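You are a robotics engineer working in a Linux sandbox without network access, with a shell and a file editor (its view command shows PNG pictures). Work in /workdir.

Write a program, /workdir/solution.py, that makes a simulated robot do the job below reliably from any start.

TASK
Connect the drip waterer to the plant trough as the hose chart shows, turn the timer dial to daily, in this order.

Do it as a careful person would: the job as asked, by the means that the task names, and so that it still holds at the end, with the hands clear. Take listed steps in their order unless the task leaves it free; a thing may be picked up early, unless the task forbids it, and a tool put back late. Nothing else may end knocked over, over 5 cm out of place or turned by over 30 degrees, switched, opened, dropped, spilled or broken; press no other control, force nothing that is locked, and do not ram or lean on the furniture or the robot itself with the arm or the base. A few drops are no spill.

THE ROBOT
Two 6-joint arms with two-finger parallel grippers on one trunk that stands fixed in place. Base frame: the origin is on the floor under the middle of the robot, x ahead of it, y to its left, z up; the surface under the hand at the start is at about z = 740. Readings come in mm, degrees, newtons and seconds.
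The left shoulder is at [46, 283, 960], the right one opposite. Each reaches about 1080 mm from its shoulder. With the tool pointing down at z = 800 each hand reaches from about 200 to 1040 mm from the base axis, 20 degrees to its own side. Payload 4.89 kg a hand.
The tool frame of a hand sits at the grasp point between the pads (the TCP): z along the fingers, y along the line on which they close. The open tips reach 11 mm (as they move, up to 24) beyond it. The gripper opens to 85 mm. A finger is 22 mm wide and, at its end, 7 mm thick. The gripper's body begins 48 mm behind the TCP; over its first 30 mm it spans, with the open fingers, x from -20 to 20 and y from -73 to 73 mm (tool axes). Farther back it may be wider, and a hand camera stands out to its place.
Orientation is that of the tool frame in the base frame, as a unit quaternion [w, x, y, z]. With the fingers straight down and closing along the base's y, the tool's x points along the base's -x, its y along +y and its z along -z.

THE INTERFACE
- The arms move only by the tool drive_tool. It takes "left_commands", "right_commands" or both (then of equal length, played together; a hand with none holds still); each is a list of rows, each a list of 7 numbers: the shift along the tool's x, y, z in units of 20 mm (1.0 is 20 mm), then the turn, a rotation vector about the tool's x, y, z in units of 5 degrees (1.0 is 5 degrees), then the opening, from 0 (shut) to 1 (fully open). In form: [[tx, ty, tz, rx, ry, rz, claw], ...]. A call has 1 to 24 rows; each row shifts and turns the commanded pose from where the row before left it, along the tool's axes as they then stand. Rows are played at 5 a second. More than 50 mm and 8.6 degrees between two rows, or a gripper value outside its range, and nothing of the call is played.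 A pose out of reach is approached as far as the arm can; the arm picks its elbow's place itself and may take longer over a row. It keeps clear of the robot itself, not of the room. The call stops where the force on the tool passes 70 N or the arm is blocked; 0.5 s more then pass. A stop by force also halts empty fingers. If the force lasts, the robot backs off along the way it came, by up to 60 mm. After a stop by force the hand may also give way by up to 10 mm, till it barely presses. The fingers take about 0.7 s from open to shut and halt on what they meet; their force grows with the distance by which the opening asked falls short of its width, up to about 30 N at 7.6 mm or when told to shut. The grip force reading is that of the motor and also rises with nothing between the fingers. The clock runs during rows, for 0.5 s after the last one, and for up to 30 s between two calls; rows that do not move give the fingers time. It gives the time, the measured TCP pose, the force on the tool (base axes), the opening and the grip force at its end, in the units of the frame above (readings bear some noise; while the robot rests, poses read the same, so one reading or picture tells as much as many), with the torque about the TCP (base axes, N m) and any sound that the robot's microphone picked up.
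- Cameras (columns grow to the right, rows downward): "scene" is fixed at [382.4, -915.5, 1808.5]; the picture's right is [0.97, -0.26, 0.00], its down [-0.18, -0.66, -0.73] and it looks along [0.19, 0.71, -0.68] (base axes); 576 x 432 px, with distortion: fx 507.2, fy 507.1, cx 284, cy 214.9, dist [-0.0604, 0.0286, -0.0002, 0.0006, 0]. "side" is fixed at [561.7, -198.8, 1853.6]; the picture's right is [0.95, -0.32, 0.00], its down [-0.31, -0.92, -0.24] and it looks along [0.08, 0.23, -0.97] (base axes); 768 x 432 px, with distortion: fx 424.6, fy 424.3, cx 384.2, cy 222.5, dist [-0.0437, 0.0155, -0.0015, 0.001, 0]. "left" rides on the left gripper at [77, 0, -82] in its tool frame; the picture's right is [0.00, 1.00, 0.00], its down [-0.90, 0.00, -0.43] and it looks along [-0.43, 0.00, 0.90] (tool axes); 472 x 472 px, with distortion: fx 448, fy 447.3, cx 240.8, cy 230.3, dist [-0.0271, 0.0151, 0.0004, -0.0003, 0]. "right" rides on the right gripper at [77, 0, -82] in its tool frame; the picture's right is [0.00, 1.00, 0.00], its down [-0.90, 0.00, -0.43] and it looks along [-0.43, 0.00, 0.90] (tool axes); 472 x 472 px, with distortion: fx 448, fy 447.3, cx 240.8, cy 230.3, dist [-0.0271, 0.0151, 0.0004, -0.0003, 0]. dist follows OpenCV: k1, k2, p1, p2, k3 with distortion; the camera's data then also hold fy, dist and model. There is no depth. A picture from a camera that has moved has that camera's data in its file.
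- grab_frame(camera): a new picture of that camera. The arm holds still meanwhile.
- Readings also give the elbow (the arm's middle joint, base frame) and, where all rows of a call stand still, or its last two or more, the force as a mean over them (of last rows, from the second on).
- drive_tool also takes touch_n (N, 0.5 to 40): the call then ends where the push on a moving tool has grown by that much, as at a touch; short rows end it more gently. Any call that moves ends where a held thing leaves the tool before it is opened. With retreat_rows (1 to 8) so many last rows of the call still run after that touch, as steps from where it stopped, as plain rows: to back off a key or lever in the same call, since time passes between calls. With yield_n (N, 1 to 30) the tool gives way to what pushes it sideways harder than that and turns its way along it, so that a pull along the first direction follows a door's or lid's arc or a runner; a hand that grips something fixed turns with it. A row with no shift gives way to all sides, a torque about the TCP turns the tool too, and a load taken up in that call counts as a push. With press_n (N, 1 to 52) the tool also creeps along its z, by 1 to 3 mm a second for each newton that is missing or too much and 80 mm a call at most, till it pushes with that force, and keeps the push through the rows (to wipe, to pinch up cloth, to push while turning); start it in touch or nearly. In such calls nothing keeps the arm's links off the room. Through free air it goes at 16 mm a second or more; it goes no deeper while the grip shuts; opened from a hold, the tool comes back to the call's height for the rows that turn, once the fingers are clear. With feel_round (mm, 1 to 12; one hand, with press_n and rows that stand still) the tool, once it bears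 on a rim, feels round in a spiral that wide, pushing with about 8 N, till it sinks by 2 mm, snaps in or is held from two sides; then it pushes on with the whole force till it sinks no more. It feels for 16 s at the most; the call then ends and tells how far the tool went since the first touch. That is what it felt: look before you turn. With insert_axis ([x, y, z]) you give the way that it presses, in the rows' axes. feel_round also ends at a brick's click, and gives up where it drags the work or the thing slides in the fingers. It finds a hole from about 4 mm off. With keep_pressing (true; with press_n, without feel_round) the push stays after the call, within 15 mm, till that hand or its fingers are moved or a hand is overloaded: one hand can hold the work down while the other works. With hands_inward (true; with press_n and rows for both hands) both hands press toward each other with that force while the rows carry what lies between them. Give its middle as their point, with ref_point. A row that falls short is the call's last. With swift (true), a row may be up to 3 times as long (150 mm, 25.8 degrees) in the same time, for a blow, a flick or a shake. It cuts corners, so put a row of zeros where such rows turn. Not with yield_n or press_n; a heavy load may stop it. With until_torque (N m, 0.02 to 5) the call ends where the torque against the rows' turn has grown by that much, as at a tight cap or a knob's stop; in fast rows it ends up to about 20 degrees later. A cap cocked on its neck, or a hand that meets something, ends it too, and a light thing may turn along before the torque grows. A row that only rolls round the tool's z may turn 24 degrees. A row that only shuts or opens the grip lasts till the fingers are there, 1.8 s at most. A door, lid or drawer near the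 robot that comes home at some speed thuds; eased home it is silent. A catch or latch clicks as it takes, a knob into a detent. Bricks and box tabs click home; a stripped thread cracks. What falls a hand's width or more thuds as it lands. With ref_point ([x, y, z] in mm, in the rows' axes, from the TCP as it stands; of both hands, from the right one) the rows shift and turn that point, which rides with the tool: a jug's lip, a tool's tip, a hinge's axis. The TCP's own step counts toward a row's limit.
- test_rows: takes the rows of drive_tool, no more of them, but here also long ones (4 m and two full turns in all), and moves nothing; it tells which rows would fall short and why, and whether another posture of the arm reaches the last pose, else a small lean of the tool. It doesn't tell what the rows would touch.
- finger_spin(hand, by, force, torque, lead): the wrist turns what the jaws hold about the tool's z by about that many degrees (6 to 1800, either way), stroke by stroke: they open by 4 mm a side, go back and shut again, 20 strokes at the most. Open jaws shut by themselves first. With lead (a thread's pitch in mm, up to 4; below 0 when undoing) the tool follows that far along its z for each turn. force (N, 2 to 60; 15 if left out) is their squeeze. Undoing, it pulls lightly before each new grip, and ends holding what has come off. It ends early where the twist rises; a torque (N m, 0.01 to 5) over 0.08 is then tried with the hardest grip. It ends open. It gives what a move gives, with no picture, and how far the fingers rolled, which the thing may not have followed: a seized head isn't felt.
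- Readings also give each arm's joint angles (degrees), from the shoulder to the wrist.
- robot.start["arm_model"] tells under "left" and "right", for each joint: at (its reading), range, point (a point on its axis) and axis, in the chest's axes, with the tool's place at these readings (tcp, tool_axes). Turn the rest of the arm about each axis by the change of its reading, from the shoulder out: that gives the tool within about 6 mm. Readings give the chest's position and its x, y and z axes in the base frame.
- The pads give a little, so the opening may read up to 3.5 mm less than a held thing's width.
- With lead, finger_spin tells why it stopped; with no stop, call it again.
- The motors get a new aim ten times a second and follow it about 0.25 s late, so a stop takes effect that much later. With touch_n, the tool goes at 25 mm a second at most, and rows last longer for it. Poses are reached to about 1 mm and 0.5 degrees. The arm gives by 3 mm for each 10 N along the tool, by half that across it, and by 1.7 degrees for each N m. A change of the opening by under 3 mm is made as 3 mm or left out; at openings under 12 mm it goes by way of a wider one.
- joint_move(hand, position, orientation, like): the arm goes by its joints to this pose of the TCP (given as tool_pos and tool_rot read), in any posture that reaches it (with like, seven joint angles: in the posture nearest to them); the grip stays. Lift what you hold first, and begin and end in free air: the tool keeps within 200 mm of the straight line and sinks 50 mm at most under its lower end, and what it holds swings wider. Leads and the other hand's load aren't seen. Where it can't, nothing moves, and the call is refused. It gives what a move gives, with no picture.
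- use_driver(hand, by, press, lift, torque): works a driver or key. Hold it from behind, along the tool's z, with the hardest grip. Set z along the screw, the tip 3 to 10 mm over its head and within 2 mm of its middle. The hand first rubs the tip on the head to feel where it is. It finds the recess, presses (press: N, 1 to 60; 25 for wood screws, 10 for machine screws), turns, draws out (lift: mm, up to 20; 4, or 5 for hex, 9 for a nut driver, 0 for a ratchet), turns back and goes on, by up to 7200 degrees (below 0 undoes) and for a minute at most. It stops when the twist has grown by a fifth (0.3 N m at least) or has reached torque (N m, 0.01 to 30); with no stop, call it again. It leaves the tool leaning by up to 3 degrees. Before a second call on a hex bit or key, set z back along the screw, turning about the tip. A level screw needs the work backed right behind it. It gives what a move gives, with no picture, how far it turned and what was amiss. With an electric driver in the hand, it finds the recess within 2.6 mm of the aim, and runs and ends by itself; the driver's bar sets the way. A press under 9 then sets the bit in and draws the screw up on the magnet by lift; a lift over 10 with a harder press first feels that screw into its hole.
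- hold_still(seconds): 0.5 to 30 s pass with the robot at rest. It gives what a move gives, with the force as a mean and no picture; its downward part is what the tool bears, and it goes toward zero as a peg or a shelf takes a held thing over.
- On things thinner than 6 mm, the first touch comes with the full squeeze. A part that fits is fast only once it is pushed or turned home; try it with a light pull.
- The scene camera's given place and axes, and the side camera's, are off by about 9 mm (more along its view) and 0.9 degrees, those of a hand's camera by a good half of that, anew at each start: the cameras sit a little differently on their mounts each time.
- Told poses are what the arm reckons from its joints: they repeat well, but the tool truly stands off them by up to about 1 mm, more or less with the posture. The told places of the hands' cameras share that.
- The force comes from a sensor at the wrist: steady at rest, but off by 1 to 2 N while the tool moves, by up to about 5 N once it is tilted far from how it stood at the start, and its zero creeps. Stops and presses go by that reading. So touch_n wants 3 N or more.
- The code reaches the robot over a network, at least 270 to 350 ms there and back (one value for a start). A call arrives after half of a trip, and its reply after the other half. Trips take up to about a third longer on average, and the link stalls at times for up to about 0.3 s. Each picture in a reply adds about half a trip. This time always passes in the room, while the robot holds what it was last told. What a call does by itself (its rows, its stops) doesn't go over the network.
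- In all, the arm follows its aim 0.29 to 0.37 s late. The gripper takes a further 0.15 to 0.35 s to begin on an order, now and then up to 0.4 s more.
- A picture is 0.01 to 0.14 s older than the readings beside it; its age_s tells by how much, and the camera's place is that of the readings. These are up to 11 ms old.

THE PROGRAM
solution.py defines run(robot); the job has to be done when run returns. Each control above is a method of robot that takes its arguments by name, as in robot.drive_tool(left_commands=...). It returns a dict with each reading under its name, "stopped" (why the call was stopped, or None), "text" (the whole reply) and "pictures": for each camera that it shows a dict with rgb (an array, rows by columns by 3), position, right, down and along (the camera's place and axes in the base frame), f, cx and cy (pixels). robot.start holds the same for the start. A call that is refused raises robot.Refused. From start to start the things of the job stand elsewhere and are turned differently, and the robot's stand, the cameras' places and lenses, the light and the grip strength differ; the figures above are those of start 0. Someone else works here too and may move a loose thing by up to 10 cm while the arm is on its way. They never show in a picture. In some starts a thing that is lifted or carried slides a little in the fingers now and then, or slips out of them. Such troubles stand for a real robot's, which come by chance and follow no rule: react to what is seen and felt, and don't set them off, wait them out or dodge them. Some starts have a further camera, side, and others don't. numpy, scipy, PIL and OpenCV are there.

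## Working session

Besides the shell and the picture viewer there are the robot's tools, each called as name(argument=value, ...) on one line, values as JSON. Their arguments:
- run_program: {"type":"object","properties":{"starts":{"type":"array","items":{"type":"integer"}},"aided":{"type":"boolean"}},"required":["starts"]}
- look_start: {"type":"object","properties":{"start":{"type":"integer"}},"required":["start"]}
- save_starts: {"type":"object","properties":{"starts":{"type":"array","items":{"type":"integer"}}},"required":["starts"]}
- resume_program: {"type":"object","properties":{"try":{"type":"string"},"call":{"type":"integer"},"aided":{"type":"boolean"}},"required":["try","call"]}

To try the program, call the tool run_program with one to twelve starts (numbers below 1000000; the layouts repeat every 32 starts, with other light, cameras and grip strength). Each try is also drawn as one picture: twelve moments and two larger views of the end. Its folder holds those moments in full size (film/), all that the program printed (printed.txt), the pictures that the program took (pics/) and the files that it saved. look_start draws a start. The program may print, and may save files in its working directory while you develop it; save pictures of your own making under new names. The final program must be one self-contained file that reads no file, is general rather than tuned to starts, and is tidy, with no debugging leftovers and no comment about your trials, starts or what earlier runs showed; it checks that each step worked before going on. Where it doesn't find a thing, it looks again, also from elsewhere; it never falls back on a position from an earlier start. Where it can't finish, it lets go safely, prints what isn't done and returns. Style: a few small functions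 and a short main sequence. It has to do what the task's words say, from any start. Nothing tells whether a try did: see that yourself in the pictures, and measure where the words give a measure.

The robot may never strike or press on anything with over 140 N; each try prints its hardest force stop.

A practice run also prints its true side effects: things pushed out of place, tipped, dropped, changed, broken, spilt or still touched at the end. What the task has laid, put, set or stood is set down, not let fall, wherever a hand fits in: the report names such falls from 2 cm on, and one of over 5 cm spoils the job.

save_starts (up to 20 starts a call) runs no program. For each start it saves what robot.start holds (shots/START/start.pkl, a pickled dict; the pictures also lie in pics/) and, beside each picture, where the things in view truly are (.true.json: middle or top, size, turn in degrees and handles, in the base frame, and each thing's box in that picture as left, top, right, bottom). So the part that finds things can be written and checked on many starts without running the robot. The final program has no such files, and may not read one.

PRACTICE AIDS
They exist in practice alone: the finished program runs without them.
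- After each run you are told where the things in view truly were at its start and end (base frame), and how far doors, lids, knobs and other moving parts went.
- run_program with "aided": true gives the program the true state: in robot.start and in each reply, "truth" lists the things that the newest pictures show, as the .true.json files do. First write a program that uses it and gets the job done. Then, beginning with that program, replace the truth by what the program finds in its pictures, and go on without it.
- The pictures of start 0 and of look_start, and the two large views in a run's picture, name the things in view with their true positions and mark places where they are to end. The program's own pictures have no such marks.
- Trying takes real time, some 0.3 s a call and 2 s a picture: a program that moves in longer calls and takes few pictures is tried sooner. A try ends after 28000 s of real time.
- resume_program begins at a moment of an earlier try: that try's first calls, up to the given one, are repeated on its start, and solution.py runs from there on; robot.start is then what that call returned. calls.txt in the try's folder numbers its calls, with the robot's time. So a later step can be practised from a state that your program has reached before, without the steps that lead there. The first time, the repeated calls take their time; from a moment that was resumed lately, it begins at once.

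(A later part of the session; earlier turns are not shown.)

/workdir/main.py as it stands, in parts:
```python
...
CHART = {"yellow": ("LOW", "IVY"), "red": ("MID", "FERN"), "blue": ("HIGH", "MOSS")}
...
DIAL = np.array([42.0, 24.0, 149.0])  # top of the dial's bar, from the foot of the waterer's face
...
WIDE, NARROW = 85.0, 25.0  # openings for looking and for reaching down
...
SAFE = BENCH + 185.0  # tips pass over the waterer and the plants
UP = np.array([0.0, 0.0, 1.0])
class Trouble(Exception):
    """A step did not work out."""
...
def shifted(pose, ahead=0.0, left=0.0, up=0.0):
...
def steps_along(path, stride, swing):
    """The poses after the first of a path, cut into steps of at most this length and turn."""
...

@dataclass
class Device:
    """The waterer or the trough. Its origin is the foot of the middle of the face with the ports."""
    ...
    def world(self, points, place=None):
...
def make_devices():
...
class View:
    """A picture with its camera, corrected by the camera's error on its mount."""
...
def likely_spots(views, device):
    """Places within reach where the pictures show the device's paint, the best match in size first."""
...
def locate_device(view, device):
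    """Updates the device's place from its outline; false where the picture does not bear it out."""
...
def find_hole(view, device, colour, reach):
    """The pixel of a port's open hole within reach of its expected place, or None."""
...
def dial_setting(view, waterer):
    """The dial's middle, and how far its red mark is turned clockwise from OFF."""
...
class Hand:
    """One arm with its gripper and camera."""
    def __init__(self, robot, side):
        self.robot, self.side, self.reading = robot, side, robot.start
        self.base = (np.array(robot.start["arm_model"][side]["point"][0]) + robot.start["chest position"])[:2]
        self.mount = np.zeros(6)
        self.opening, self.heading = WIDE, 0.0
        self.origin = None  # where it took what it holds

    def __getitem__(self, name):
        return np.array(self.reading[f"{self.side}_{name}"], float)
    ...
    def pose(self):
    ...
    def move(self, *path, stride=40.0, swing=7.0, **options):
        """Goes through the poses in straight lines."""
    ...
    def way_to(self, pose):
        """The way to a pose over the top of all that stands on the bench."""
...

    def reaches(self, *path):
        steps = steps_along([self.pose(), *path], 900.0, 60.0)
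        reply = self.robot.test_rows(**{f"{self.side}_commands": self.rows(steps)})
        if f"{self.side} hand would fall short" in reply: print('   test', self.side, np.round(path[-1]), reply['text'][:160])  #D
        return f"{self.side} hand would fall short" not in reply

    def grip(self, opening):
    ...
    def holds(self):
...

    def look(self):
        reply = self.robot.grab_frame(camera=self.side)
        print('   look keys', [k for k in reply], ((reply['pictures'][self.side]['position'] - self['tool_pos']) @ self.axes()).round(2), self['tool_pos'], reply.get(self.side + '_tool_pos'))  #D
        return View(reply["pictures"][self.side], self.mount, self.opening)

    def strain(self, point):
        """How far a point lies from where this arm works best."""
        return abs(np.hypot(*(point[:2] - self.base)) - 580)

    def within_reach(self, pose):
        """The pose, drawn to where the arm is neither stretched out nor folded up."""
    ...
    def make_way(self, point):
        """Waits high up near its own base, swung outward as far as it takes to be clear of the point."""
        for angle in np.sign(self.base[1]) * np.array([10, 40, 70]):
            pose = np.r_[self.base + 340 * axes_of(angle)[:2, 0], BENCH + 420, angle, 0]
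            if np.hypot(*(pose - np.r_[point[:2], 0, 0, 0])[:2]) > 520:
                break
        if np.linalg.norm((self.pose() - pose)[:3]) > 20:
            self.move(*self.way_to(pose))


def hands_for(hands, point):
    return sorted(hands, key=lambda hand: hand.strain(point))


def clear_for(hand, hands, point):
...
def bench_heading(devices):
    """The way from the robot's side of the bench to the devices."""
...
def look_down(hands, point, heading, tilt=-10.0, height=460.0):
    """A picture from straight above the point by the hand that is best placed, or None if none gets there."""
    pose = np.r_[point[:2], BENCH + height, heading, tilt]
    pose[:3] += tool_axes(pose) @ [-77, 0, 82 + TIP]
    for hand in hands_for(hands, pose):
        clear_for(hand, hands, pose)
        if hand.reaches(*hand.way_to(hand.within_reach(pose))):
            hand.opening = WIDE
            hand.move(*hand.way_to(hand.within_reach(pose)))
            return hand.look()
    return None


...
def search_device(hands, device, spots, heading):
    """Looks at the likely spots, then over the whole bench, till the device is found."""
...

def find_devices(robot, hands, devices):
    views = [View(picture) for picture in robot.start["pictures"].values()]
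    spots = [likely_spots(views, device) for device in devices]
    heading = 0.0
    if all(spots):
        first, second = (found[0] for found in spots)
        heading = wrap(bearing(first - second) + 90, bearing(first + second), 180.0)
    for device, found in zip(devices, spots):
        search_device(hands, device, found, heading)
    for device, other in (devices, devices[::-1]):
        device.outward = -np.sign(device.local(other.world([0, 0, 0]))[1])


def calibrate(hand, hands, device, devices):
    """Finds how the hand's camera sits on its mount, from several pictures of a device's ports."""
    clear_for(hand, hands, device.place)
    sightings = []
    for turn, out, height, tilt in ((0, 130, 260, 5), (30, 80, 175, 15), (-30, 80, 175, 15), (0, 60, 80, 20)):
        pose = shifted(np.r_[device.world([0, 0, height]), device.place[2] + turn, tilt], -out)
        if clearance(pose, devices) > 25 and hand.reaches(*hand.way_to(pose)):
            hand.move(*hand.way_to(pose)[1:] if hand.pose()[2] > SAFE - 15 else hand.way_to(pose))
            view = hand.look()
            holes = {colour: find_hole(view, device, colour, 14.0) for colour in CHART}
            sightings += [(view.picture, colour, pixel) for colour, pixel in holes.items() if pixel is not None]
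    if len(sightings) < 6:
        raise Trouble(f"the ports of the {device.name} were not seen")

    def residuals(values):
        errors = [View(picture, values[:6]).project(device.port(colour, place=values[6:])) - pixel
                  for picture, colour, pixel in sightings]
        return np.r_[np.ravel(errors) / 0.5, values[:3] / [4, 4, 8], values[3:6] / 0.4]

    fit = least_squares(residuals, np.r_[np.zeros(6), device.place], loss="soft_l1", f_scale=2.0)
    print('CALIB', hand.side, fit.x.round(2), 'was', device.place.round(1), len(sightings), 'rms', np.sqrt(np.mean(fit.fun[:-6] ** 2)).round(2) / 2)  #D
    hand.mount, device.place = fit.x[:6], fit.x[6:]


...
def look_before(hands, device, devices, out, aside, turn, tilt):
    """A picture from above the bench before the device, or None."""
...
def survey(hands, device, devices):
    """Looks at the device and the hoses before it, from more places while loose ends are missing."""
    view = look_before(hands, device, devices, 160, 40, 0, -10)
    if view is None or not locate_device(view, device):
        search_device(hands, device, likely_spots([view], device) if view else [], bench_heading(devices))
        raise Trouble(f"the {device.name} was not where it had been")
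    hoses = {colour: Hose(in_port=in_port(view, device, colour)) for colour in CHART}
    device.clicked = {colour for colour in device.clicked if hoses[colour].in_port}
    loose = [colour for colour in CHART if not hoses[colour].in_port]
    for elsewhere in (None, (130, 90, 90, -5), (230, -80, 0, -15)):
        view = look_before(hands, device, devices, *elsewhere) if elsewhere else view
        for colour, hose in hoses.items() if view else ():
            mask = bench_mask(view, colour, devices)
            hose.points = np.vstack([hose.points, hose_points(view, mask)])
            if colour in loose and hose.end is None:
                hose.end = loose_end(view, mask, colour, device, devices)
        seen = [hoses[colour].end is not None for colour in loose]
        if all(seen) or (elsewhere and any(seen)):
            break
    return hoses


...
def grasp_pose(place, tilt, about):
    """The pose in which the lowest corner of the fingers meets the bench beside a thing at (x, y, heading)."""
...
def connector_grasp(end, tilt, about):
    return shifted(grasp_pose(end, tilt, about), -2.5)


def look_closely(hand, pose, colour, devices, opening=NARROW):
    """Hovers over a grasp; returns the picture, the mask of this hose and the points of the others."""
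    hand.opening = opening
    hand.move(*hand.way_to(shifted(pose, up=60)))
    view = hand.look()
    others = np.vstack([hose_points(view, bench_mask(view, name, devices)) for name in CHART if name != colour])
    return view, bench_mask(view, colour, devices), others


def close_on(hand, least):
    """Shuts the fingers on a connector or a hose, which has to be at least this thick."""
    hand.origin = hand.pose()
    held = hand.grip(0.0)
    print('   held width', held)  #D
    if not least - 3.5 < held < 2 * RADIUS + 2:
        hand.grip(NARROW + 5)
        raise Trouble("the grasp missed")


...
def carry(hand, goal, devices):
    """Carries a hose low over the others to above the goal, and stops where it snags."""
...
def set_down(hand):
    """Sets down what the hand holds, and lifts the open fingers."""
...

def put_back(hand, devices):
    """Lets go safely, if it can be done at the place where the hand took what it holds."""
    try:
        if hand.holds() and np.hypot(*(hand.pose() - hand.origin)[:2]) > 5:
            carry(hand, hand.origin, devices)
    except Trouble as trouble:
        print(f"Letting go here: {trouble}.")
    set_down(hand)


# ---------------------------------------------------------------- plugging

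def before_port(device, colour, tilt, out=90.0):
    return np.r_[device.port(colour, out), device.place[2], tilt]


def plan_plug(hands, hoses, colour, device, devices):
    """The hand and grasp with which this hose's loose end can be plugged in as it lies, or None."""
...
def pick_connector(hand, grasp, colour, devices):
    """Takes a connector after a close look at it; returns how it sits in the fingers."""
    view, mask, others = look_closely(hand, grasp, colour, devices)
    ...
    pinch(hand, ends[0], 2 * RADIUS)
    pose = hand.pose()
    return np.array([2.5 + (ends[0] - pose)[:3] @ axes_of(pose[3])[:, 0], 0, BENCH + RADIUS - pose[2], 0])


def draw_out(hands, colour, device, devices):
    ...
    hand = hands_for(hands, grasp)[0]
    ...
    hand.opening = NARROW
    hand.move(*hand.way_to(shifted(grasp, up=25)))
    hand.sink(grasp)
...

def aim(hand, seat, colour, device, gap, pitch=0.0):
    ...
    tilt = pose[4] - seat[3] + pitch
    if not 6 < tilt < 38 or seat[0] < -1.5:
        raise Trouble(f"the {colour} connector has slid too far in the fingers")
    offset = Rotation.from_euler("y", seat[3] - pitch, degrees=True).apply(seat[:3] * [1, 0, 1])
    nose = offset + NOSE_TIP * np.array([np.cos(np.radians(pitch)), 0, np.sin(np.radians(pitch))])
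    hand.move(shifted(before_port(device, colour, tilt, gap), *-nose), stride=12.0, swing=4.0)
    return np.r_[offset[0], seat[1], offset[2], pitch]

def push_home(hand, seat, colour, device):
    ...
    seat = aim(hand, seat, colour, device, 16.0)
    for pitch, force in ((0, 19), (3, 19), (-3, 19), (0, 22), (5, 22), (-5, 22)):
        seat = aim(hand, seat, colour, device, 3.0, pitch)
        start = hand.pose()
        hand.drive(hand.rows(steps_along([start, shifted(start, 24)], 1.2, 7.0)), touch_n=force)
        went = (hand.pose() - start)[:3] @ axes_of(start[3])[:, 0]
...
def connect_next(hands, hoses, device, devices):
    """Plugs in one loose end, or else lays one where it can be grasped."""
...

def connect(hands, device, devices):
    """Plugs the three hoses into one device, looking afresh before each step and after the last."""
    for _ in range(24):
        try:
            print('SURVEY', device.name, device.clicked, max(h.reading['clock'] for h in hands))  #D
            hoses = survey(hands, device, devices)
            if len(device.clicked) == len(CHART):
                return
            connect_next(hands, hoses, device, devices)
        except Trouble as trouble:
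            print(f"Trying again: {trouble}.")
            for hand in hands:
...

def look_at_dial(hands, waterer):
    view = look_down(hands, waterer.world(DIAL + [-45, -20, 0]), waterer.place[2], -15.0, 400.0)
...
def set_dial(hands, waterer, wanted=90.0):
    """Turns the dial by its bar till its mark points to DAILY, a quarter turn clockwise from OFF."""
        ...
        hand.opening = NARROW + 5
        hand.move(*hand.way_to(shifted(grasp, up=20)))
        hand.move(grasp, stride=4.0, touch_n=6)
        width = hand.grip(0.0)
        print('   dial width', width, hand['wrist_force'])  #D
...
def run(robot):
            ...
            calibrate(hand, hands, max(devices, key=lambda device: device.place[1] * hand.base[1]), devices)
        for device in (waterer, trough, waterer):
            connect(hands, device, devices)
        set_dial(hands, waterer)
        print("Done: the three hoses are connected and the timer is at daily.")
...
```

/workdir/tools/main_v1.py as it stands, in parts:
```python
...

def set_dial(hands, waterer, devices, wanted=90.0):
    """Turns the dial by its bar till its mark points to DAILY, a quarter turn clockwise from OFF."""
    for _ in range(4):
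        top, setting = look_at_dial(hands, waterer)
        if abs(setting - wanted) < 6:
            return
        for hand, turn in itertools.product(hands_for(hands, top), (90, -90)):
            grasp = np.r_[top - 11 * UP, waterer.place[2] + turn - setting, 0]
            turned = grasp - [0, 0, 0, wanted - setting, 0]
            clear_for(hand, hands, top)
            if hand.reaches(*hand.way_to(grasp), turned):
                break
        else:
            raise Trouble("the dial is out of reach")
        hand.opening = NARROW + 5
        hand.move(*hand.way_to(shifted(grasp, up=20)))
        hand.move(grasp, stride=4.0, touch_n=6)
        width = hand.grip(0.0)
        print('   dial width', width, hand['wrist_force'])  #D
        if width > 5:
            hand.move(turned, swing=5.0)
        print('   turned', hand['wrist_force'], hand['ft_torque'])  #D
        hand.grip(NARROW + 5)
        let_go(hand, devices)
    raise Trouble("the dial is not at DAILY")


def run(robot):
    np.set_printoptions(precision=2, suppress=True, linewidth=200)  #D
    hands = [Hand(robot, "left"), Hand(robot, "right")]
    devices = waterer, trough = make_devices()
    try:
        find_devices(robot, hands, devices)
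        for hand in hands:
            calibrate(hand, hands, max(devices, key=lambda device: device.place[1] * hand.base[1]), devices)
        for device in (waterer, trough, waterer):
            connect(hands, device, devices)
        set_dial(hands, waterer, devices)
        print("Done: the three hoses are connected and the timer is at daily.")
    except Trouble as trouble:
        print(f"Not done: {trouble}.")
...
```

```bash
cd /workdir && python3 - <<'E'
s=open('main.py').read()
def rep(a,b,n=1):
    global s
    assert s.count(a)>=1,a
    assert n==0 or s.count(a)==n,(a,s.count(a))
    s=s.replace(a,b)
a=s.index('    def look(self):'); b=s.index('    def strain')
s=s[:a]+'''    def look(self):
        return View(self.robot.grab_frame(camera=self.side)["pictures"][self.side], self.mount, self.opening)

'''+s[b:]
rep('''    def reaches(self, *path):
        steps = steps_along([self.pose(), *path], 900.0, 60.0)
''','''    def go(self, pose):
        """Takes the way over the top, and comes down warily."""
        rise, above, _ = self.way_to(pose)
        self.move(rise, above)
        if pose[2] < above[2]:
            self.move(pose, stride=8.0, touch_n=8)

    def reaches(self, *path):
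        """Whether the arm can follow the path with a little reach to spare."""
        path = [pose + np.r_[0.015 * (pose[:2] - self.base), 0, 0, 0] * (i > 0) for i, pose in enumerate(path)]
        steps = steps_along([self.pose(), *path], 900.0, 60.0)
''')
rep('''        self.origin = None  # where it took what it holds
''','''        self.origin = None  # where it took what it holds
        self.idle = False  # its camera could not be calibrated
''')
rep("            self.move(*self.way_to(pose))","            self.go(pose)")
rep("return sorted(hands, key=lambda hand: hand.strain(point))","return sorted((hand for hand in hands if not hand.idle), key=lambda hand: hand.strain(point))")
rep("            hand.move(*hand.way_to(hand.within_reach(pose)))","            hand.go(hand.within_reach(pose))")
rep("((0, 130, 260, 5), (30, 80, 175, 15), (-30, 80, 175, 15), (0, 60, 80, 20))","((0, 130, 260, 5), (30, 85, 185, 15), (-30, 85, 185, 15), (0, 60, 80, 20))")
rep("            hand.move(*hand.way_to(pose)[1:] if hand.pose()[2] > SAFE - 15 else hand.way_to(pose))","            hand.go(pose)")
rep("find_hole(view, device, colour, 14.0)","find_hole(view, device, colour, 20.0)")
rep("    hand.move(*hand.way_to(shifted(pose, up=60)))","    hand.go(shifted(pose, up=60))")
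rep("    hand.move(*hand.way_to(shifted(grasp, up=25)))","    hand.go(shifted(grasp, up=25))")
rep('''        hand.move(*hand.way_to(shifted(grasp, up=20)))
        hand.move(grasp, stride=4.0, touch_n=6)
''','''        hand.go(grasp)
''')
rep('''    offset = Rotation.from_euler("y", seat[3] - pitch, degrees=True).apply(seat[:3] * [1, 0, 1])
''','''    offset = Rotation.from_euler("y", seat[3] - pitch, degrees=True).apply(seat[:3])
''')
rep("return np.r_[offset[0], seat[1], offset[2], pitch]","return np.r_[offset[0], 0, offset[2], pitch]")
rep("((0, 19), (3, 19), (-3, 19), (0, 22), (5, 22), (-5, 22))","((0, 19), (0, 21), (2, 22), (-2, 22), (0, 24))")
rep("shifted(start, 24)","shifted(start, 21)")
rep("not 6 < tilt < 38 or seat[0] < -1.5","not 6 < tilt < 38 or seat[0] < -2.5")
rep("return shifted(grasp_pose(end, tilt, about), -2.5)","return shifted(grasp_pose(end, tilt, about), -3.5)")
rep("np.array([2.5 + (ends[0] - pose)","np.array([2.0 + (ends[0] - pose)")
a=s.index('def connect(hands'); b=s.index('def look_at_dial')
s=s[:a]+'''def connect(hands, device, devices):
    """Looks at a device's ports and, unless all three hoses are in, takes the next step; true if they are."""
    print('SURVEY', device.name, device.clicked, max(h.reading['clock'] for h in hands))  #D
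    hoses = survey(hands, device, devices)
    if len(device.clicked) == len(CHART):
        return True
    connect_next(hands, hoses, device, devices)
    return False


'''+s[b:]
a=s.index('def look_at_dial')
s=s[:a]+'''def set_dial(hands, waterer, devices, wanted=90.0):
    """Looks at the dial and, unless its mark points to DAILY, turns it there by its bar; true if it does."""
    view = look_down(hands, waterer.world(DIAL + [-45, -20, 0]), waterer.place[2], -15.0, 400.0)
    relocate(hands, view, waterer, devices)
    top, setting = dial_setting(view, waterer)
    if abs(setting - wanted) < 6:
        return True
    for hand, turn in itertools.product(hands_for(hands, top), (90, -90)):
        grasp = np.r_[top - 11 * UP, waterer.place[2] + turn - setting, 0]
        turned = grasp - [0, 0, 0, wanted - setting, 0]
        clear_for(hand, hands, top)
        if hand.reaches(*hand.way_to(grasp), turned, shifted(turned, up=50)):
            hand.opening = NARROW + 5
            hand.go(grasp)
            close_on(hand, 10.0)
            hand.move(turned, swing=5.0)
            print('   turned', hand['wrist_force'], hand['ft_torque'])  #D
            hand.grip(NARROW + 5)
            set_down(hand)
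            return False
    raise Trouble("the dial is out of reach")


def repeat(times, step, hands, device, devices):
    """Repeats a step till it finds its work done, letting go after any trouble; returns how often it had to act."""
    for count in range(times):
        try:
            if step(hands, device, devices):
                return count
        except (Trouble, hands[0].robot.Refused) as trouble:
            print(f"Trying again: {trouble}.")
            let_go(hands, devices)
    raise Trouble(f"the work on the {device.name} did not come off")


def run(robot):
    np.set_printoptions(precision=2, suppress=True, linewidth=200)  #D
    hands = [Hand(robot, "left"), Hand(robot, "right")]
    devices = waterer, trough = make_devices()
    undone = "the hoses are not connected and the timer is not set"
    try:
        find_devices(robot, hands, devices)
        for hand in hands:
            prepare(hand, hands, devices)
        for turn, device in enumerate(devices * 3):
            if repeat(24, connect, hands, device, devices) == 0 and turn > 0:
                break
        undone = "the timer is not at daily"
        repeat(6, set_dial, hands, waterer, devices)
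        print("Done: the three hoses are connected and the timer is at daily.")
    except (Trouble, robot.Refused) as trouble:
        print(f"Not done: {undone}, as {trouble}.")
    let_go(hands, devices)
'''
rep('''    view = look_before(hands, device, devices, 160, 40, 0, -10)
    if view is None or not locate_device(view, device):
        search_device(hands, device, likely_spots([view], device) if view else [], bench_heading(devices))
        raise Trouble(f"the {device.name} was not where it had been")
''','''    view = look_before(hands, device, devices, 160, 40, 0, -10)
    relocate(hands, view, device, devices)
''')
rep('''def find_devices(robot''','''def relocate(hands, view, device, devices):
    """Updates the device's place from the picture; if it is not there, searches for it and breaks off the step."""
    if view is None or not locate_device(view, device):
        spots = likely_spots([view], device)[:1] if view else []
        search_device(hands, device, spots + [device.world([55, 0, 0])[:2]], bench_heading(devices))
        raise Trouble(f"the {device.name} was not where it had been")


def find_devices(robot''')
rep('''@dataclass
class Hose:''','''def prepare(hand, hands, devices):
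    """Calibrates a hand at the device on its side. If that fails for one hand, the other works alone."""
    device = max(devices, key=lambda device: device.place[1] * hand.base[1])
    for _ in range(2):
        try:
            return calibrate(hand, hands, device, devices)
        except Trouble as trouble:
            print(f"Looking again: {trouble}.")
            search_device(hands, device, [device.world([55, 0, 0])[:2]], bench_heading(devices))
    hand.idle = True
    if all(other.idle for other in hands):
        raise Trouble("neither hand's camera could be calibrated")


@dataclass
class Hose:''')
a=s.index('def put_back'); b=s.index('# ---------------------------------------------------------------- plugging')
s=s[:a]+'''def put_back(hand, devices):
    """Carries what the hand holds back to where it was taken."""
    if hand.holds() and np.hypot(*(hand.pose() - hand.origin)[:2]) > 5:
        carry(hand, hand.origin, devices)


def let_go(hands, devices):
    """Frees both hands safely, as far as that can be done."""
    for hand in hands:
        for step in (lambda: put_back(hand, devices), lambda: set_down(hand)):
            try:
                step()
            except (Trouble, hand.robot.Refused) as trouble:
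                print(f"While letting go: {trouble}.")


'''+s[b:]
open('main.py','w').write(s)
s=open('tools/mkresume.py').read()
s=s.replace('''    for device in (waterer, trough, waterer):
        connect(hands, device, devices)
    set_dial(hands, waterer)''','''    for device in (waterer, trough, waterer):
        repeat(24, connect, hands, device, devices)
    repeat(6, set_dial, hands, waterer, devices)''').replace("hand.origin = hand.pose()","hand.origin = hand.pose(); hand.idle = False")
open('tools/mkresume.py','w').write(s)
E
python3 -m py_compile main.py && python3 -m pyflakes main.py 2>&1 | head; cp main.py solution.py
```

```text
python3.13: No module named pyflakes
```

run_program(starts=[31,8,20,12,23,26])

```text
start 31: the program ran to its end; ended at 612 s after 333 calls; force stops 0; side effects: none; picture: runs/014_start31/film.png
truly, at the start (base frame, mm): yellow hose middle [567.0, 158.0, 745.0]; yellow connector middle [335.0, 327.0, 747.0], turned 50.0 degrees; yellow connector middle [823.0, 37.0, 748.0], turned 177.0 degrees; red hose middle [618.0, -47.0, 744.0]; red connector middle [385.0, 122.0, 747.0], turned 50.0 degrees; red connector middle [853.0, -215.0, 747.0], turned 47.0 degrees; blue hose middle [644.0, 82.0, 746.0]; blue connector middle [402.0, 239.0, 747.0], turned -123.0 degrees; blue connector middle [870.0, -94.0, 747.0], turned -116.0 degrees; timer dial middle [558.0, 282.0, 879.0], turned to 0.0 degrees (shut 0.0, open 180.0); drip waterer middle [585.0, 277.0, 805.0], turned -39.0 degrees
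truly, at the end (base frame, mm): yellow hose middle [612.0, 66.0, 762.0]; yellow connector middle [496.0, 264.0, 778.0], turned -74.0 degrees; yellow connector middle [852.0, 16.0, 778.0], turned -41.0 degrees; red hose middle [542.0, 73.0, 759.0]; red connector middle [543.0, 226.0, 778.0], turned -112.0 degrees; red connector middle [716.0, 148.0, 778.0], turned 86.0 degrees; blue hose middle [613.0, 16.0, 756.0]; blue connector middle [591.0, 186.0, 778.0], turned -171.0 degrees; blue connector middle [784.0, 82.0, 778.0], turned -49.0 degrees; timer dial middle [558.0, 282.0, 879.0], turned to 90.2 degrees (shut 0.0, open 180.0); drip waterer middle [585.0, 277.0, 805.0], turned -39.0 degrees; plant trough middle [831.0, 130.0, 815.0], turned -44.0 degrees; hose chart middle [883.0, 379.0, 873.0], turned -46.0 degrees
truly, parts that move: timer dial turns from 0 (shut) to 180 (open) degrees: 0 at the start, 0 to 90.2 on the way, 90.2 at the end; kit box lid flap turns from 90 (shut) to 0 (open) degrees: 0 at the start, 0 to 0 on the way, 0 at the end; kit box lid turns from 90 (shut) to 0 (open) degrees: 0 at the start, 0 to 0 on the way, 0 at the end; kit box right lid wing turns from 90 (shut) to 0 (open) degrees: 0 at the start, 0 to 0 on the way, 0 at the end
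] moved [-0.1  0.3 -0. ] 1.0 399
   in_port yellow True 0.0
   in_port red True 0.86
   in_port blue True 0.0
   connector [ 669.4 -150.7  -54.4] 1.0 0.98
   connector [ 796.3 -274.8  -42.2] 1.0 0.93
   connector [577.  197.   51.2] 1.0 0.0
   connector [541.7 141.7 182.6] 0.71 0.0
   plan blue right [ 794. -272.  743.  -42.   15.] room 100.0 gap 194.9
   connector [ 796.5 -274.5  -42.3] 1.0 0.94
   close look [ 0.1  0.3  0.  -0.1  0. ] room 100.0
   pinch: touched 0.5
   held width 15.0
   held blue expected [2.9 0.  3.2 0. ] seat [ 2.5 -0.6  3.2  1. ] 0.78 0.26 0.73
   hole MOSS 0.99 0.2 [-2.   0.8]
   held blue expected [2.6 0.  3.1 0. ] seat [ 2.  -0.3  3.  -0.2] 0.84 0.28 0.61
   hole MOSS 0.98 0.29 [ 0.  -0.4]
   PUSH blue trough 0 19 tilt 14.3 went 16.7 snap [16.7  0.   1. ] [-13.4 -10.9   4.2]
SURVEY trough {'red', 'blue'} 531.0
   locate trough [789.3  88.6  45.6   2.1] moved [-2.3  0.3 -0. ] 1.0 386
   in_port yellow True 0.0
   in_port red True 0.85
   in_port blue True 0.81
   connector [ 707.7 -120.   -37.9] 1.0 0.97
   plan yellow right [ 705. -118.  743.  -38.   15.] room 30.5 gap 98.2
   connector [ 708.  -119.2  -37.1] 0.99 0.95
   close look [0.3 0.8 0.  0.8 0. ] room 20.9
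   pinch: touched 0.6
   held width 16.0
   held yellow expected [2.3 0.  3.2 0. ] seat [ 1.3 -0.5  3.2  0.4] 0.87 0.29 0.93
   hole IVY 0.98 0.18 [-2.   0.8]
   held yellow expected [1.4 0.  3.1 0. ] seat [ 1.5 -0.5  3.1  0. ] 0.92 0.33 0.92
   hole IVY 0.98 0.22 [0. 0.]
   PUSH yellow trough 0 19 tilt 14.7 went 14.9 snap [14.9  0.3  0.2] [-0.7 -1.8 -0.6]
SURVEY trough {'yellow', 'red', 'blue'} 574.8
   locate trough [789.5  88.7  45.6   1.9] moved [-2.6 -0.2  0. ] 1.0 356
   in_port yellow True 0.9
   in_port red True 0.87
   in_port blue True 0.83
SURVEY waterer {'yellow', 'blue', 'red'} 578.7
   locate waterer [549.9 235.3  50.6  -2.8] moved [ 0.4 -0.4 -0. ] 1.0 493
   in_port yellow True 0.92
   in_port red True 0.92
   in_port blue True 0.9
   locate waterer [549.4 234.4  50.7  -1.2] moved [-0.5 -0.8  0.1] 1.0 900
   dial [10.75 -0.45  0.  ] (2.9745235443115234, 15.236689567565918) 0.23013890530694425
   held width 11.9
       603.4 left [559.1 282.8 878.8  50.6   0.2] [1.3 1.3 4.6] ['heard: click']
   turned [1.3 1.3 4.6] [-0.2   0.03  0.03]
   locate waterer [549.3 234.7  50.7  -1.4] moved [-0.1  0.2  0. ] 1.0 902
   dial [11.76 -0.66  0.  ] (15.187979698181152, 2.9620213508605957) 88.82004699551146
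Done: the three hoses are connected and the timer is at daily.

start 8: the program ran to its end; ended at 1360 s after 468 calls; force stops 0; side effects: none; picture: runs/014_start8/film.png
truly, at the start (base frame, mm): yellow hose middle [476.0, -296.0, 744.0]; yellow connector middle [516.0, -12.0, 747.0], turned -13.0 degrees; yellow connector middle [440.0, -582.0, 747.0], turned -10.0 degrees; red hose middle [345.0, -351.0, 744.0]; red connector middle [336.0, -63.0, 747.0], turned -3.0 degrees; red connector middle [354.0, -639.0, 747.0], turned -5.0 degrees; blue hose middle [495.0, -448.0, 746.0]; blue connector middle [442.0, -164.0, 748.0], turned 104.0 degrees; blue connector middle [527.0, -734.0, 747.0], turned -126.0 degrees; timer dial middle [611.0, -192.0, 879.0], turned to 0.0 degrees (shut 0.0, open 180.0)
truly, at the end (base frame, mm): yellow hose middle [425.0, -415.0, 750.0]; yellow connector middle [546.0, -185.0, 778.0], turned -124.0 degrees; yellow connector middle [453.0, -688.0, 747.0], turned 15.0 degrees; red hose middle [416.0, -440.0, 751.0]; red connector middle [576.0, -239.0, 778.0], turned -177.0 degrees; red connector middle [353.0, -713.0, 748.0], turned -8.0 degrees; blue hose middle [416.0, -428.0, 745.0]; blue connector middle [427.0, -145.0, 747.0], turned -2.0 degrees; blue connector middle [473.0, -710.0, 747.0], turned -2.0 degrees; timer dial middle [611.0, -192.0, 879.0], turned to 0.0 degrees (shut 0.0, open 180.0); drip waterer middle [634.0, -206.0, 805.0], turned -61.0 degrees; plant trough middle [577.0, -505.0, 815.0], turned -85.0 degrees
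truly, parts that move: timer dial turns from 0 (shut) to 180 (open) degrees: 0 at the start, 0 to 0 on the way, 0 at the end
port yellow True 0.91
   in_port red True 0.92
   in_port blue True 0.0
   connector [ 426.8 -152.3   77.8] 1.0 0.96
   plan blue right [ 426. -156.  743.   78.   15.] room 71.3 gap 27.2
   connector [ 426.7 -152.6   77.4] 0.96 0.95
   close look [-0.2 -0.4  0.  -0.4  0. ] room 72.3
   pinch: touched -0.3
   held width 14.8
Trying again: stopped in row 22 (right hand): the force on the tool changed by as much as was asked; the commanded pose now lies on the row's line, as far along as the tool got.
SURVEY waterer {'red', 'yellow'} 1193.7
   locate waterer [ 585.2 -233.4   29.2   -1.9] moved [-0.1  0.  -0. ] 1.0 518
   in_port yellow True 0.93
   in_port red True 0.92
   in_port blue True 0.0
   connector [ 426.3 -150.3   77.5] 1.0 0.97
   plan blue right [ 426. -154.  743.   78.   15.] room 73.1 gap 28.1
   connector [ 426.3 -151.    77.8] 0.99 0.93
   close look [ 0.  -0.7  0.   0.3  0. ] room 76.1
   pinch: touched -0.0
   held width 14.8
Trying again: stopped in row 22 (right hand): the force on the tool changed by as much as was asked; the commanded pose now lies on the row's line, as far along as the tool got.
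SURVEY waterer {'red', 'yellow'} 1247.4
   locate waterer [ 584.9 -233.5   29.2   -1.7] moved [-0.3 -0.2  0. ] 1.0 518
   in_port yellow True 0.91
   in_port red True 0.9
   in_port blue True 0.0
   connector [ 426.  -149.5   78.1] 1.0 0.98
   plan blue right [ 425. -153.  743.   78.   15.] room 73.9 gap 28.1
   connector [ 426.4 -149.6   78.1] 0.98 0.94
   close look [ 0.3 -0.1  0.  -0.   0. ] room 100.0
   pinch: touched -0.2
   held width 14.8
Trying again: stopped in row 22 (right hand): the force on the tool changed by as much as was asked; the commanded pose now lies on the row's line, as far along as the tool got.
SURVEY waterer {'red', 'yellow'} 1301.3
   locate waterer [ 585.1 -233.5   29.2   -1.8] moved [ 0.1  0.  -0. ] 1.0 516
   in_port yellow True 0.93
   in_port red True 0.9
   in_port blue True 0.0
   connector [ 426.2 -148.4   79.2] 1.0 0.98
   plan blue right [ 426. -152.  743.   79.   15.] room 74.6 gap 28.0
   connector [ 426.3 -149.3   77.8] 0.96 0.92
   close look [-0.  -0.9  0.  -1.4  0. ] room 100.0
   pinch: touched -0.3
   held width 14.8
Trying again: stopped in row 22 (right hand): the force on the tool changed by as much as was asked; the commanded pose now lies on the row's line, as far along as the tool got.
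Not done: the hoses are not connected and the timer is not set, as the work on the waterer did not come off.

start 20: the program ran to its end; ended at 437 s after 202 calls; force stops 0; side effects: none; picture: runs/014_start20/film.png
truly, at the start (base frame, mm): yellow hose middle [566.0, 69.0, 744.0]; yellow connector middle [373.0, 284.0, 747.0], turned 36.0 degrees; yellow connector middle [759.0, -146.0, 747.0], turned 35.0 degrees; red hose middle [521.0, 0.0, 744.0]; red connector middle [334.0, 219.0, 747.0], turned 36.0 degrees; red connector middle [709.0, -219.0, 747.0], turned 34.0 degrees; blue hose middle [692.0, 104.0, 744.0]; blue connector middle [484.0, 304.0, 747.0], turned 40.0 degrees; blue connector middle [900.0, -95.0, 747.0], turned 37.0 degrees; timer dial middle [603.0, 317.0, 879.0], turned to 0.0 degrees (shut 0.0, open 180.0)
truly, at the end (base frame, mm): yellow hose middle [628.0, 72.0, 759.0]; yellow connector middle [541.0, 295.0, 778.0], turned -134.0 degrees; yellow connector middle [853.0, 8.0, 778.0], turned 117.0 degrees; red hose middle [555.0, 98.0, 760.0]; red connector middle [592.0, 260.0, 778.0], turned -120.0 degrees; red connector middle [721.0, 143.0, 778.0], turned -123.0 degrees; blue hose middle [622.0, 41.0, 756.0]; blue connector middle [642.0, 224.0, 778.0], turned -83.0 degrees; blue connector middle [787.0, 76.0, 778.0], turned 69.0 degrees; timer dial middle [603.0, 317.0, 879.0], turned to 89.5 degrees (shut 0.0, open 180.0); drip waterer middle [630.0, 314.0, 805.0], turned -35.0 degrees; hose chart middle [882.0, 375.0, 873.0], turned -48.0 degrees; plant trough middle [835.0, 122.0, 815.0], turned -46.0 degrees
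truly, parts that move: timer dial turns from 0 (shut) to 180 (open) degrees: 0 at the start, 0 to 89.5 on the way, 89.5 at the end; kit box lid flap turns from 90 (shut) to 0 (open) degrees: 0 at the start, 0 to 0 on the way, 0 at the end; kit box left lid wing turns from 90 (shut) to 0 (open) degrees: 0 at the start, 0 to 0 on the way, 0 at the end; kit box lid turns from 90 (shut) to 0 (open) degrees: 0 at the start, 0 to 0 on the way, 0 at the end; kit box right lid wing turns from 90 (shut) to 0 (open) degrees: 0 at the start, 0 to 0 on the way, 0 at the end; kit box back wall turns from 90 (shut) to 0 (open) degrees: -0 at the start, -0 to -0 on the way, -0 at the end
1.0 0.93
   plan blue right [ 966. -128.  743.  -22.   15.] room 100.0 gap 52.1
   test right [778.  66. 928.  45.  15.] right hand would fall short: row 2, 3 (row 2: joint 3 at its end (1 is at the shoulder); short by 57.0 mm and 6.0 degrees; another posture of the arm reaches th
   plan blue right [ 966. -128.  745.  -22.   25.] room 100.0 gap 39.4
   connector [ 968.3 -129.3  -21.3] 0.95 0.92
   close look [-0.5  0.2  0.   0.4  0. ] room 100.0
   pinch: touched -0.4
   held width 14.8
   held blue expected [1.7 0.  1.7 0. ] seat [ 0.8  0.4  2.6 -0.7] 0.77 0.32 0.66
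   hole MOSS 0.99 0.21 [-0.8  0. ]
   held blue expected [0.8 0.  2.6 0. ] seat [0.8 0.7 2.7 0.5] 0.63 0.29 0.62
   hole MOSS 0.96 0.25 [0. 0.]
   PUSH blue trough 0 19 tilt 25.3 went 13.4 snap [13.4 -0.1  0.8] [-1.2 -1.8 -1.2]
SURVEY trough {'blue', 'yellow'} 342.8
   locate trough [792.5  83.5  44.6   0.1] moved [-0.4  0.6  0. ] 1.0 415
   in_port yellow True 0.94
   in_port red False 0.0
   in_port blue True 0.88
   connector [ 679.  -234.5  -38.1] 1.0 0.94
   plan red right [ 676. -232.  743.  -38.   15.] room 100.0 gap 185.3
   connector [ 678.  -232.9  -37.7] 0.96 0.94
   close look [-1.   1.6  0.   0.3  0. ] room 100.0
   pinch: touched -0.3
   held width 14.8
   held red expected [2.4 0.  3.4 0. ] seat [4.  0.6 3.2 1.4] 0.82 0.28 0.89
   hole FERN 0.99 0.21 [-0.8  0.4]
   held red expected [4.1 0.  3.1 0. ] seat [ 4.2  0.7  2.9 -0.3] 0.84 0.28 0.84
   hole FERN 0.98 0.27 [0. 0.]
   PUSH red trough 0 19 tilt 14.1 went 16.0 snap [16.   0.3 -0.3] [-13.8 -13.3   3. ]
SURVEY trough {'blue', 'red', 'yellow'} 400.5
   locate trough [792.8  83.4  44.6  -0.1] moved [-0.5 -0.2 -0. ] 1.0 400
   in_port yellow True 0.93
   in_port red False 0.92
   in_port blue True 0.88
SURVEY waterer {'blue', 'red', 'yellow'} 403.7
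   locate waterer [595.8 269.3  54.7  -1.5] moved [-0.3  0.3 -0.1] 1.0 679
   in_port yellow True 0.91
   in_port red True 0.88
   in_port blue True 0.9
   locate waterer [596.7 268.5  54.8  -0.5] moved [ 0.9 -0.8  0.1] 1.0 946
   dial [10.7  -0.46  0.  ] (2.905574321746826, 14.918086051940918) 0.004727548979161611
   held width 12.0
       429.0 left [603.2 317.5 877.9  55.2   0.2] [ 4.9  2.8 -0.4] ['heard: click']
   turned [ 4.9  2.8 -0.4] [ 0.08 -0.27  0.04]
   locate waterer [596.5 268.4  54.8  -0.8] moved [-0.2 -0.1  0. ] 1.0 945
   dial [11.92 -0.62  0.  ] (15.393277168273926, 2.8924460411071777) 89.84069106560116
Done: the three hoses are connected and the timer is at daily.

start 12: the program ran to its end; ended at 477 s after 262 calls; force stops 0; side effects: none; picture: runs/014_start12/film.png
truly, at the start (base frame, mm): yellow hose middle [395.0, -320.0, 744.0]; yellow connector middle [405.0, -37.0, 747.0], turned -18.0 degrees; yellow connector middle [477.0, -588.0, 748.0], turned 122.0 degrees; red hose middle [328.0, -417.0, 744.0]; red connector middle [337.0, -129.0, 747.0], turned -5.0 degrees; red connector middle [324.0, -706.0, 747.0], turned -5.0 degrees; blue hose middle [446.0, -391.0, 744.0]; blue connector middle [429.0, -103.0, 747.0], turned -4.0 degrees; blue connector middle [463.0, -679.0, 747.0], turned -8.0 degrees; timer dial middle [539.0, -186.0, 879.0], turned to 0.0 degrees (shut 0.0, open 180.0); drip waterer middle [554.0, -209.0, 805.0], turned -85.0 degrees
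truly, at the end (base frame, mm): yellow hose middle [378.0, -359.0, 750.0]; yellow connector middle [483.0, -153.0, 778.0], turned -152.0 degrees; yellow connector middle [478.0, -600.0, 748.0], turned 77.0 degrees; red hose middle [348.0, -318.0, 757.0]; red connector middle [488.0, -215.0, 778.0], turned -149.0 degrees; red connector middle [493.0, -418.0, 778.0], turned -39.0 degrees; blue hose middle [393.0, -420.0, 752.0]; blue connector middle [493.0, -276.0, 778.0], turned -88.0 degrees; blue connector middle [475.0, -667.0, 748.0], turned -1.0 degrees; timer dial middle [539.0, -186.0, 879.0], turned to 0.0 degrees (shut 0.0, open 180.0); plant trough middle [563.0, -511.0, 815.0], turned -88.0 degrees
truly, parts that move: timer dial turns from 0 (shut) to 180 (open) degrees: 0 at the start, 0 to 0 on the way, 0 at the end; kit box lid flap turns from 90 (shut) to 0 (open) degrees: 0 at the start, 0 to 0 on the way, 0 at the end; kit box left lid wing turns from 90 (shut) to 0 (open) degrees: 0 at the start, 0 to 0 on the way, 0 at the end; kit box lid turns from 90 (shut) to 0 (open) degrees: 0 at the start, 0 to 0 on the way, 0 at the end; kit box right lid wing turns from 90 (shut) to 0 (open) degrees: 0 at the start, 0 to 0 on the way, 0 at the end
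ose can't be taken anywhere.
SURVEY trough {'red'} 449.0
   locate trough [ 507.2 -510.8    2.     1.9] moved [-0.1  0.1  0. ] 1.0 470
   in_port yellow True 0.05
   in_port red True 0.88
   in_port blue True 0.0
   connector [ 478.4 -599.   -45.4] 1.0 0.97
   connector [ 475.5 -665.6  -76.7] 1.0 0.94
   plan yellow right [ 476. -596.  743.  -45.   15.] room -10.8 gap -10.3
   plan blue right [ 475. -662.  743.  -77.   15.] room 34.6 gap -19.4
Trying again: the yellow hose can't be taken anywhere.
SURVEY trough {'red'} 454.1
   locate trough [ 506.9 -511.1    2.1    2.1] moved [-0.3 -0.3  0.1] 0.99 469
   in_port yellow True 0.04
   in_port red True 0.9
   in_port blue True 0.0
   connector [ 478.1 -599.3  -45.7] 1.0 0.98
   connector [ 475.  -665.8  -77.1] 1.0 0.92
   plan blue right [ 474. -662.  743.  -77.   15.] room 34.1 gap -19.4
   plan yellow right [ 476. -597.  743.  -46.   15.] room -10.8 gap -10.3
Trying again: the blue hose can't be taken anywhere.
SURVEY trough {'red'} 459.3
   locate trough [ 507.  -510.7    2.1    2.1] moved [ 0.1  0.4 -0.1] 0.99 466
   in_port yellow True 0.04
   in_port red True 0.89
   in_port blue True 0.0
   connector [ 478.2 -598.9  -45.9] 1.0 0.96
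   connector [ 475.4 -665.7  -76.7] 1.0 0.9
   plan yellow right [ 476. -596.  743.  -46.   15.] room -11.1 gap -10.3
   plan blue right [ 475. -662.  743.  -77.   15.] room 34.5 gap -19.4
Trying again: the yellow hose can't be taken anywhere.
SURVEY trough {'red'} 464.5
   locate trough [ 507.  -510.9    2.1    1.9] moved [-0.  -0.2  0. ] 1.0 464
   in_port yellow True 0.04
   in_port red True 0.89
   in_port blue True 0.0
   connector [ 478.6 -599.2  -45.3] 1.0 0.97
   connector [ 475.3 -665.5  -76.4] 1.0 0.96
   plan blue right [ 474. -662.  743.  -76.   15.] room 33.8 gap -19.4
   plan yellow right [ 476. -597.  743.  -45.   15.] room -11.1 gap -10.3
Trying again: the blue hose can't be taken anywhere.
SURVEY trough {'red'} 469.5
   locate trough [ 507.5 -510.9    2.1    1.8] moved [0.5 0.  0. ] 1.0 467
   in_port yellow True 0.03
   in_port red True 0.91
   in_port blue True 0.0
   connector [ 478.3 -599.   -45.7] 1.0 0.97
   connector [ 475.4 -665.8  -77.2] 1.0 0.91
   plan yellow right [ 476. -596.  743.  -46.   15.] room -10.7 gap -10.3
   plan blue right [ 475. -662.  743.  -77.   15.] room 35.0 gap -19.4
Trying again: the yellow hose can't be taken anywhere.
Not done: the hoses are not connected and the timer is not set, as the work on the trough did not come off.

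start 23: the program ran to its end; ended at 457 s after 202 calls; force stops 0; side effects: none; picture: runs/014_start23/film.png
truly, at the start (base frame, mm): yellow hose middle [667.0, 91.0, 744.0]; yellow connector middle [420.0, 241.0, 747.0], turned 47.0 degrees; yellow connector middle [914.0, -58.0, 747.0], turned 49.0 degrees; red hose middle [585.0, -47.0, 744.0]; red connector middle [356.0, 128.0, 747.0], turned 48.0 degrees; red connector middle [815.0, -221.0, 747.0], turned 45.0 degrees; blue hose middle [708.0, -5.0, 744.0]; blue connector middle [486.0, 179.0, 747.0], turned 45.0 degrees; blue connector middle [923.0, -197.0, 747.0], turned 34.0 degrees; timer dial middle [678.0, 257.0, 879.0], turned to 0.0 degrees (shut 0.0, open 180.0); drip waterer middle [704.0, 251.0, 805.0], turned -41.0 degrees
truly, at the end (base frame, mm): yellow hose middle [724.0, 30.0, 757.0]; yellow connector middle [614.0, 241.0, 778.0], turned -138.0 degrees; yellow connector middle [958.0, -34.0, 778.0], turned 97.0 degrees; red hose middle [645.0, 46.0, 759.0]; red connector middle [660.0, 201.0, 778.0], turned -132.0 degrees; red connector middle [826.0, 102.0, 778.0], turned 128.0 degrees; blue hose middle [709.0, -11.0, 756.0]; blue connector middle [707.0, 160.0, 778.0], turned -160.0 degrees; blue connector middle [892.0, 34.0, 778.0], turned -12.0 degrees; timer dial middle [678.0, 257.0, 879.0], turned to 89.5 degrees (shut 0.0, open 180.0); drip waterer middle [704.0, 251.0, 805.0], turned -41.0 degrees; hose chart middle [987.0, 280.0, 873.0], turned -45.0 degrees; plant trough middle [940.0, 80.0, 815.0], turned -46.0 degrees
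truly, parts that move: timer dial turns from 0 (shut) to 180 (open) degrees: 0 at the start, 0 to 89.5 on the way, 89.5 at the end; kit box lid flap turns from 90 (shut) to 0 (open) degrees: 0 at the start, 0 to 0 on the way, 0 at the end; kit box lid turns from 90 (shut) to 0 (open) degrees: 0 at the start, 0 to 0 on the way, 0 at the end; kit box right lid wing turns from 90 (shut) to 0 (open) degrees: 0 at the start, 0 to 0 on the way, 0 at the end
-1.  -0.3] [ 3.1  1.  -0.6]
SURVEY trough {'yellow'} 318.1
   locate trough [897.9  45.2  44.    0.2] moved [-1.3  2.1  0.4] 1.0 349
   in_port yellow False 0.8
   in_port red True 0.0
   in_port blue True 0.0
   connector [ 868.6 -219.2  -23.6] 1.0 0.93
   connector [ 931.4 -206.   -16.8] 1.0 0.95
   plan blue right [ 928. -205.  743.  -17.   15.] room 24.8 gap 71.5
   connector [ 930.9 -206.6  -16.4] 1.0 0.94
   close look [-0.5 -0.6  0.   0.4  0. ] room 24.5
   pinch: touched 0.4
   held width 14.7
   held blue expected [2.3 0.  3.3 0. ] seat [5.2 1.2 3.2 1.5] 0.8 0.28 0.82
   hole MOSS 0.99 0.18 [-2.8  0.4]
   held blue expected [5.3 0.  3.  0. ] seat [ 4.5  0.7  3.  -0.4] 0.84 0.31 0.73
   hole MOSS 0.99 0.26 [-0.4 -0.4]
   PUSH blue trough 0 19 tilt 14.2 went 15.2 snap [15.2 -0.5  0. ] [ 0.4 -0.9 -1.1]
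SURVEY trough {'yellow', 'blue'} 366.5
   locate trough [898.1  45.4  44.    0.3] moved [-2.   2.3 -0. ] 1.0 331
   in_port yellow False 0.81
   in_port red True 0.0
   in_port blue True 0.76
   connector [ 853.1 -218.9  -24.4] 1.0 0.91
   plan red right [ 850. -217.  743.  -24.   15.] room 100.0 gap 109.5
   connector [ 852.1 -219.1  -24.1] 0.99 0.94
   close look [-1.  -0.2  0.   0.2  0. ] room 100.0
   pinch: touched 0.3
   held width 14.7
   held red expected [1.4 0.  3.4 0. ] seat [3.  1.3 4.3 0.7] 0.76 0.26 0.9
   hole FERN 0.99 0.2 [-2.8  0. ]
   held red expected [3.1 0.  4.2 0. ] seat [ 2.5  1.1  4.2 -0.1] 0.81 0.29 0.9
   hole FERN 0.99 0.27 [ 0.  -0.4]
   PUSH red trough 0 19 tilt 14.8 went 13.7 snap [13.7 -0.4  1.1] [ 0.4 -1.3  1.6]
SURVEY trough {'yellow', 'red', 'blue'} 417.9
   locate trough [898.2  45.2  44.    0.2] moved [-1.8  2.  -0.1] 1.0 317
   in_port yellow False 0.85
   in_port red True 0.79
   in_port blue True 0.78
SURVEY waterer {'yellow', 'red', 'blue'} 421.4
   locate waterer [667.1 208.5  48.8  -1. ] moved [-0.2 -0.1 -0. ] 1.0 512
   in_port yellow True 0.94
   in_port red True 0.9
   in_port blue True 0.88
   locate waterer [667.9 208.4  48.8  -0. ] moved [ 0.8 -0.1  0. ] 1.0 934
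   dial [10.89 -0.68  0.  ] (3.5469810962677, 15.140057563781738) 0.31500533746793735
   held width 12.1
       447.1 left [678.2 256.6 877.9  49.2  -0. ] [5.3 4.3 0. ] ['heard: click']
   turned [5.3 4.3 0. ] [0.23 0.01 0.  ]
   locate waterer [667.6 208.4  48.8   0.2] moved [-0.3 -0.   0. ] 1.0 934
   dial [12.12 -0.22  0.  ] (15.100653648376465, 2.357235908508301) 89.5913422287507
Done: the three hoses are connected and the timer is at daily.

start 26: the program ran to its end; ended at 193 s after 121 calls; force stops 0; side effects: none; picture: runs/014_start26/film.png
truly, at the start (base frame, mm): yellow hose middle [406.0, -538.0, 744.0]; yellow connector middle [432.0, -251.0, 747.0], turned -11.0 degrees; yellow connector middle [381.0, -825.0, 747.0], turned -12.0 degrees; red hose middle [327.0, -415.0, 744.0]; red connector middle [348.0, -128.0, 747.0], turned -9.0 degrees; red connector middle [307.0, -703.0, 747.0], turned -11.0 degrees; blue hose middle [471.0, -386.0, 744.0]; blue connector middle [474.0, -97.0, 747.0], turned -7.0 degrees; blue connector middle [468.0, -674.0, 747.0], turned -10.0 degrees; timer dial middle [536.0, -266.0, 879.0], turned to 0.0 degrees (shut 0.0, open 180.0); plant trough middle [589.0, -567.0, 815.0], turned -98.0 degrees; drip waterer middle [550.0, -290.0, 805.0], turned -89.0 degrees
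truly, at the end (base frame, mm): yellow hose middle [374.0, -545.0, 744.0]; yellow connector middle [372.0, -259.0, 747.0], turned -15.0 degrees; yellow connector middle [395.0, -831.0, 747.0], turned -4.0 degrees; red hose middle [327.0, -415.0, 744.0]; red connector middle [348.0, -128.0, 747.0], turned -9.0 degrees; red connector middle [307.0, -703.0, 747.0], turned -11.0 degrees; blue hose middle [474.0, -386.0, 744.0]; blue connector middle [475.0, -97.0, 747.0], turned -6.0 degrees; blue connector middle [468.0, -674.0, 747.0], turned -14.0 degrees; timer dial middle [536.0, -266.0, 879.0], turned to 0.0 degrees (shut 0.0, open 180.0); drip waterer middle [550.0, -290.0, 805.0], turned -89.0 degrees; plant trough middle [589.0, -567.0, 815.0], turned -98.0 degrees
truly, parts that move: timer dial turns from 0 (shut) to 180 (open) degrees: 0 at the start, 0 to 0 on the way, 0 at the end
s body; short by 22.0 mm and 7.0 degrees)"]
Trying again: the right hand fell short.
SURVEY waterer set() 161.5
       162.8 right [ 308.3 -438.2  997.7   37.9   17.2] [0.  0.5 0.2] ["right hand out of reach, approached as far as the arm can: row 2 (row 2: the arm would meet the robot's body; short by 22.0 mm and 7.0 degrees)"]
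Trying again: the right hand fell short.
SURVEY waterer set() 165.1
       166.4 right [ 308.3 -438.2  997.7   37.9   17.2] [0.1 0.3 0.2] ["right hand out of reach, approached as far as the arm can: row 2 (row 2: the arm would meet the robot's body; short by 22.0 mm and 7.0 degrees)"]
Trying again: the right hand fell short.
SURVEY waterer set() 168.7
       170.0 right [ 308.3 -438.2  997.7   37.9   17.2] [-0.3  0.4  0.2] ["right hand out of reach, approached as far as the arm can: row 2 (row 2: the arm would meet the robot's body; short by 22.0 mm and 7.0 degrees)"]
Trying again: the right hand fell short.
SURVEY waterer set() 172.3
       173.6 right [ 308.3 -438.2  997.7   37.9   17.2] [-0.3  0.5  0. ] ["right hand out of reach, approached as far as the arm can: row 2 (row 2: the arm would meet the robot's body; short by 22.0 mm and 7.0 degrees)"]
Trying again: the right hand fell short.
SURVEY waterer set() 175.8
       177.2 right [ 308.3 -438.2  997.7   37.9   17.2] [-0.1  0.2 -0.2] ["right hand out of reach, approached as far as the arm can: row 2 (row 2: the arm would meet the robot's body; short by 22.0 mm and 7.0 degrees)"]
Trying again: the right hand fell short.
SURVEY waterer set() 179.5
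       180.9 right [ 308.3 -438.2  997.7   37.9   17.2] [-0.3  0.2  0.1] ["right hand out of reach, approached as far as the arm can: row 2 (row 2: the arm would meet the robot's body; short by 22.0 mm and 7.0 degrees)"]
Trying again: the right hand fell short.
SURVEY waterer set() 183.1
       184.4 right [ 308.3 -438.2  997.7   37.9   17.2] [-0.3  0.6 -0.1] ["right hand out of reach, approached as far as the arm can: row 2 (row 2: the arm would meet the robot's body; short by 22.0 mm and 7.0 degrees)"]
Trying again: the right hand fell short.
SURVEY waterer set() 186.7
       188.0 right [ 308.3 -438.2  997.7   37.9   17.2] [-0.4  0.3 -0.1] ["right hand out of reach, approached as far as the arm can: row 2 (row 2: the arm would meet the robot's body; short by 22.0 mm and 7.0 degrees)"]
Trying again: the right hand fell short.
Not done: the hoses are not connected and the timer is not set, as the work on the waterer did not come off.
```

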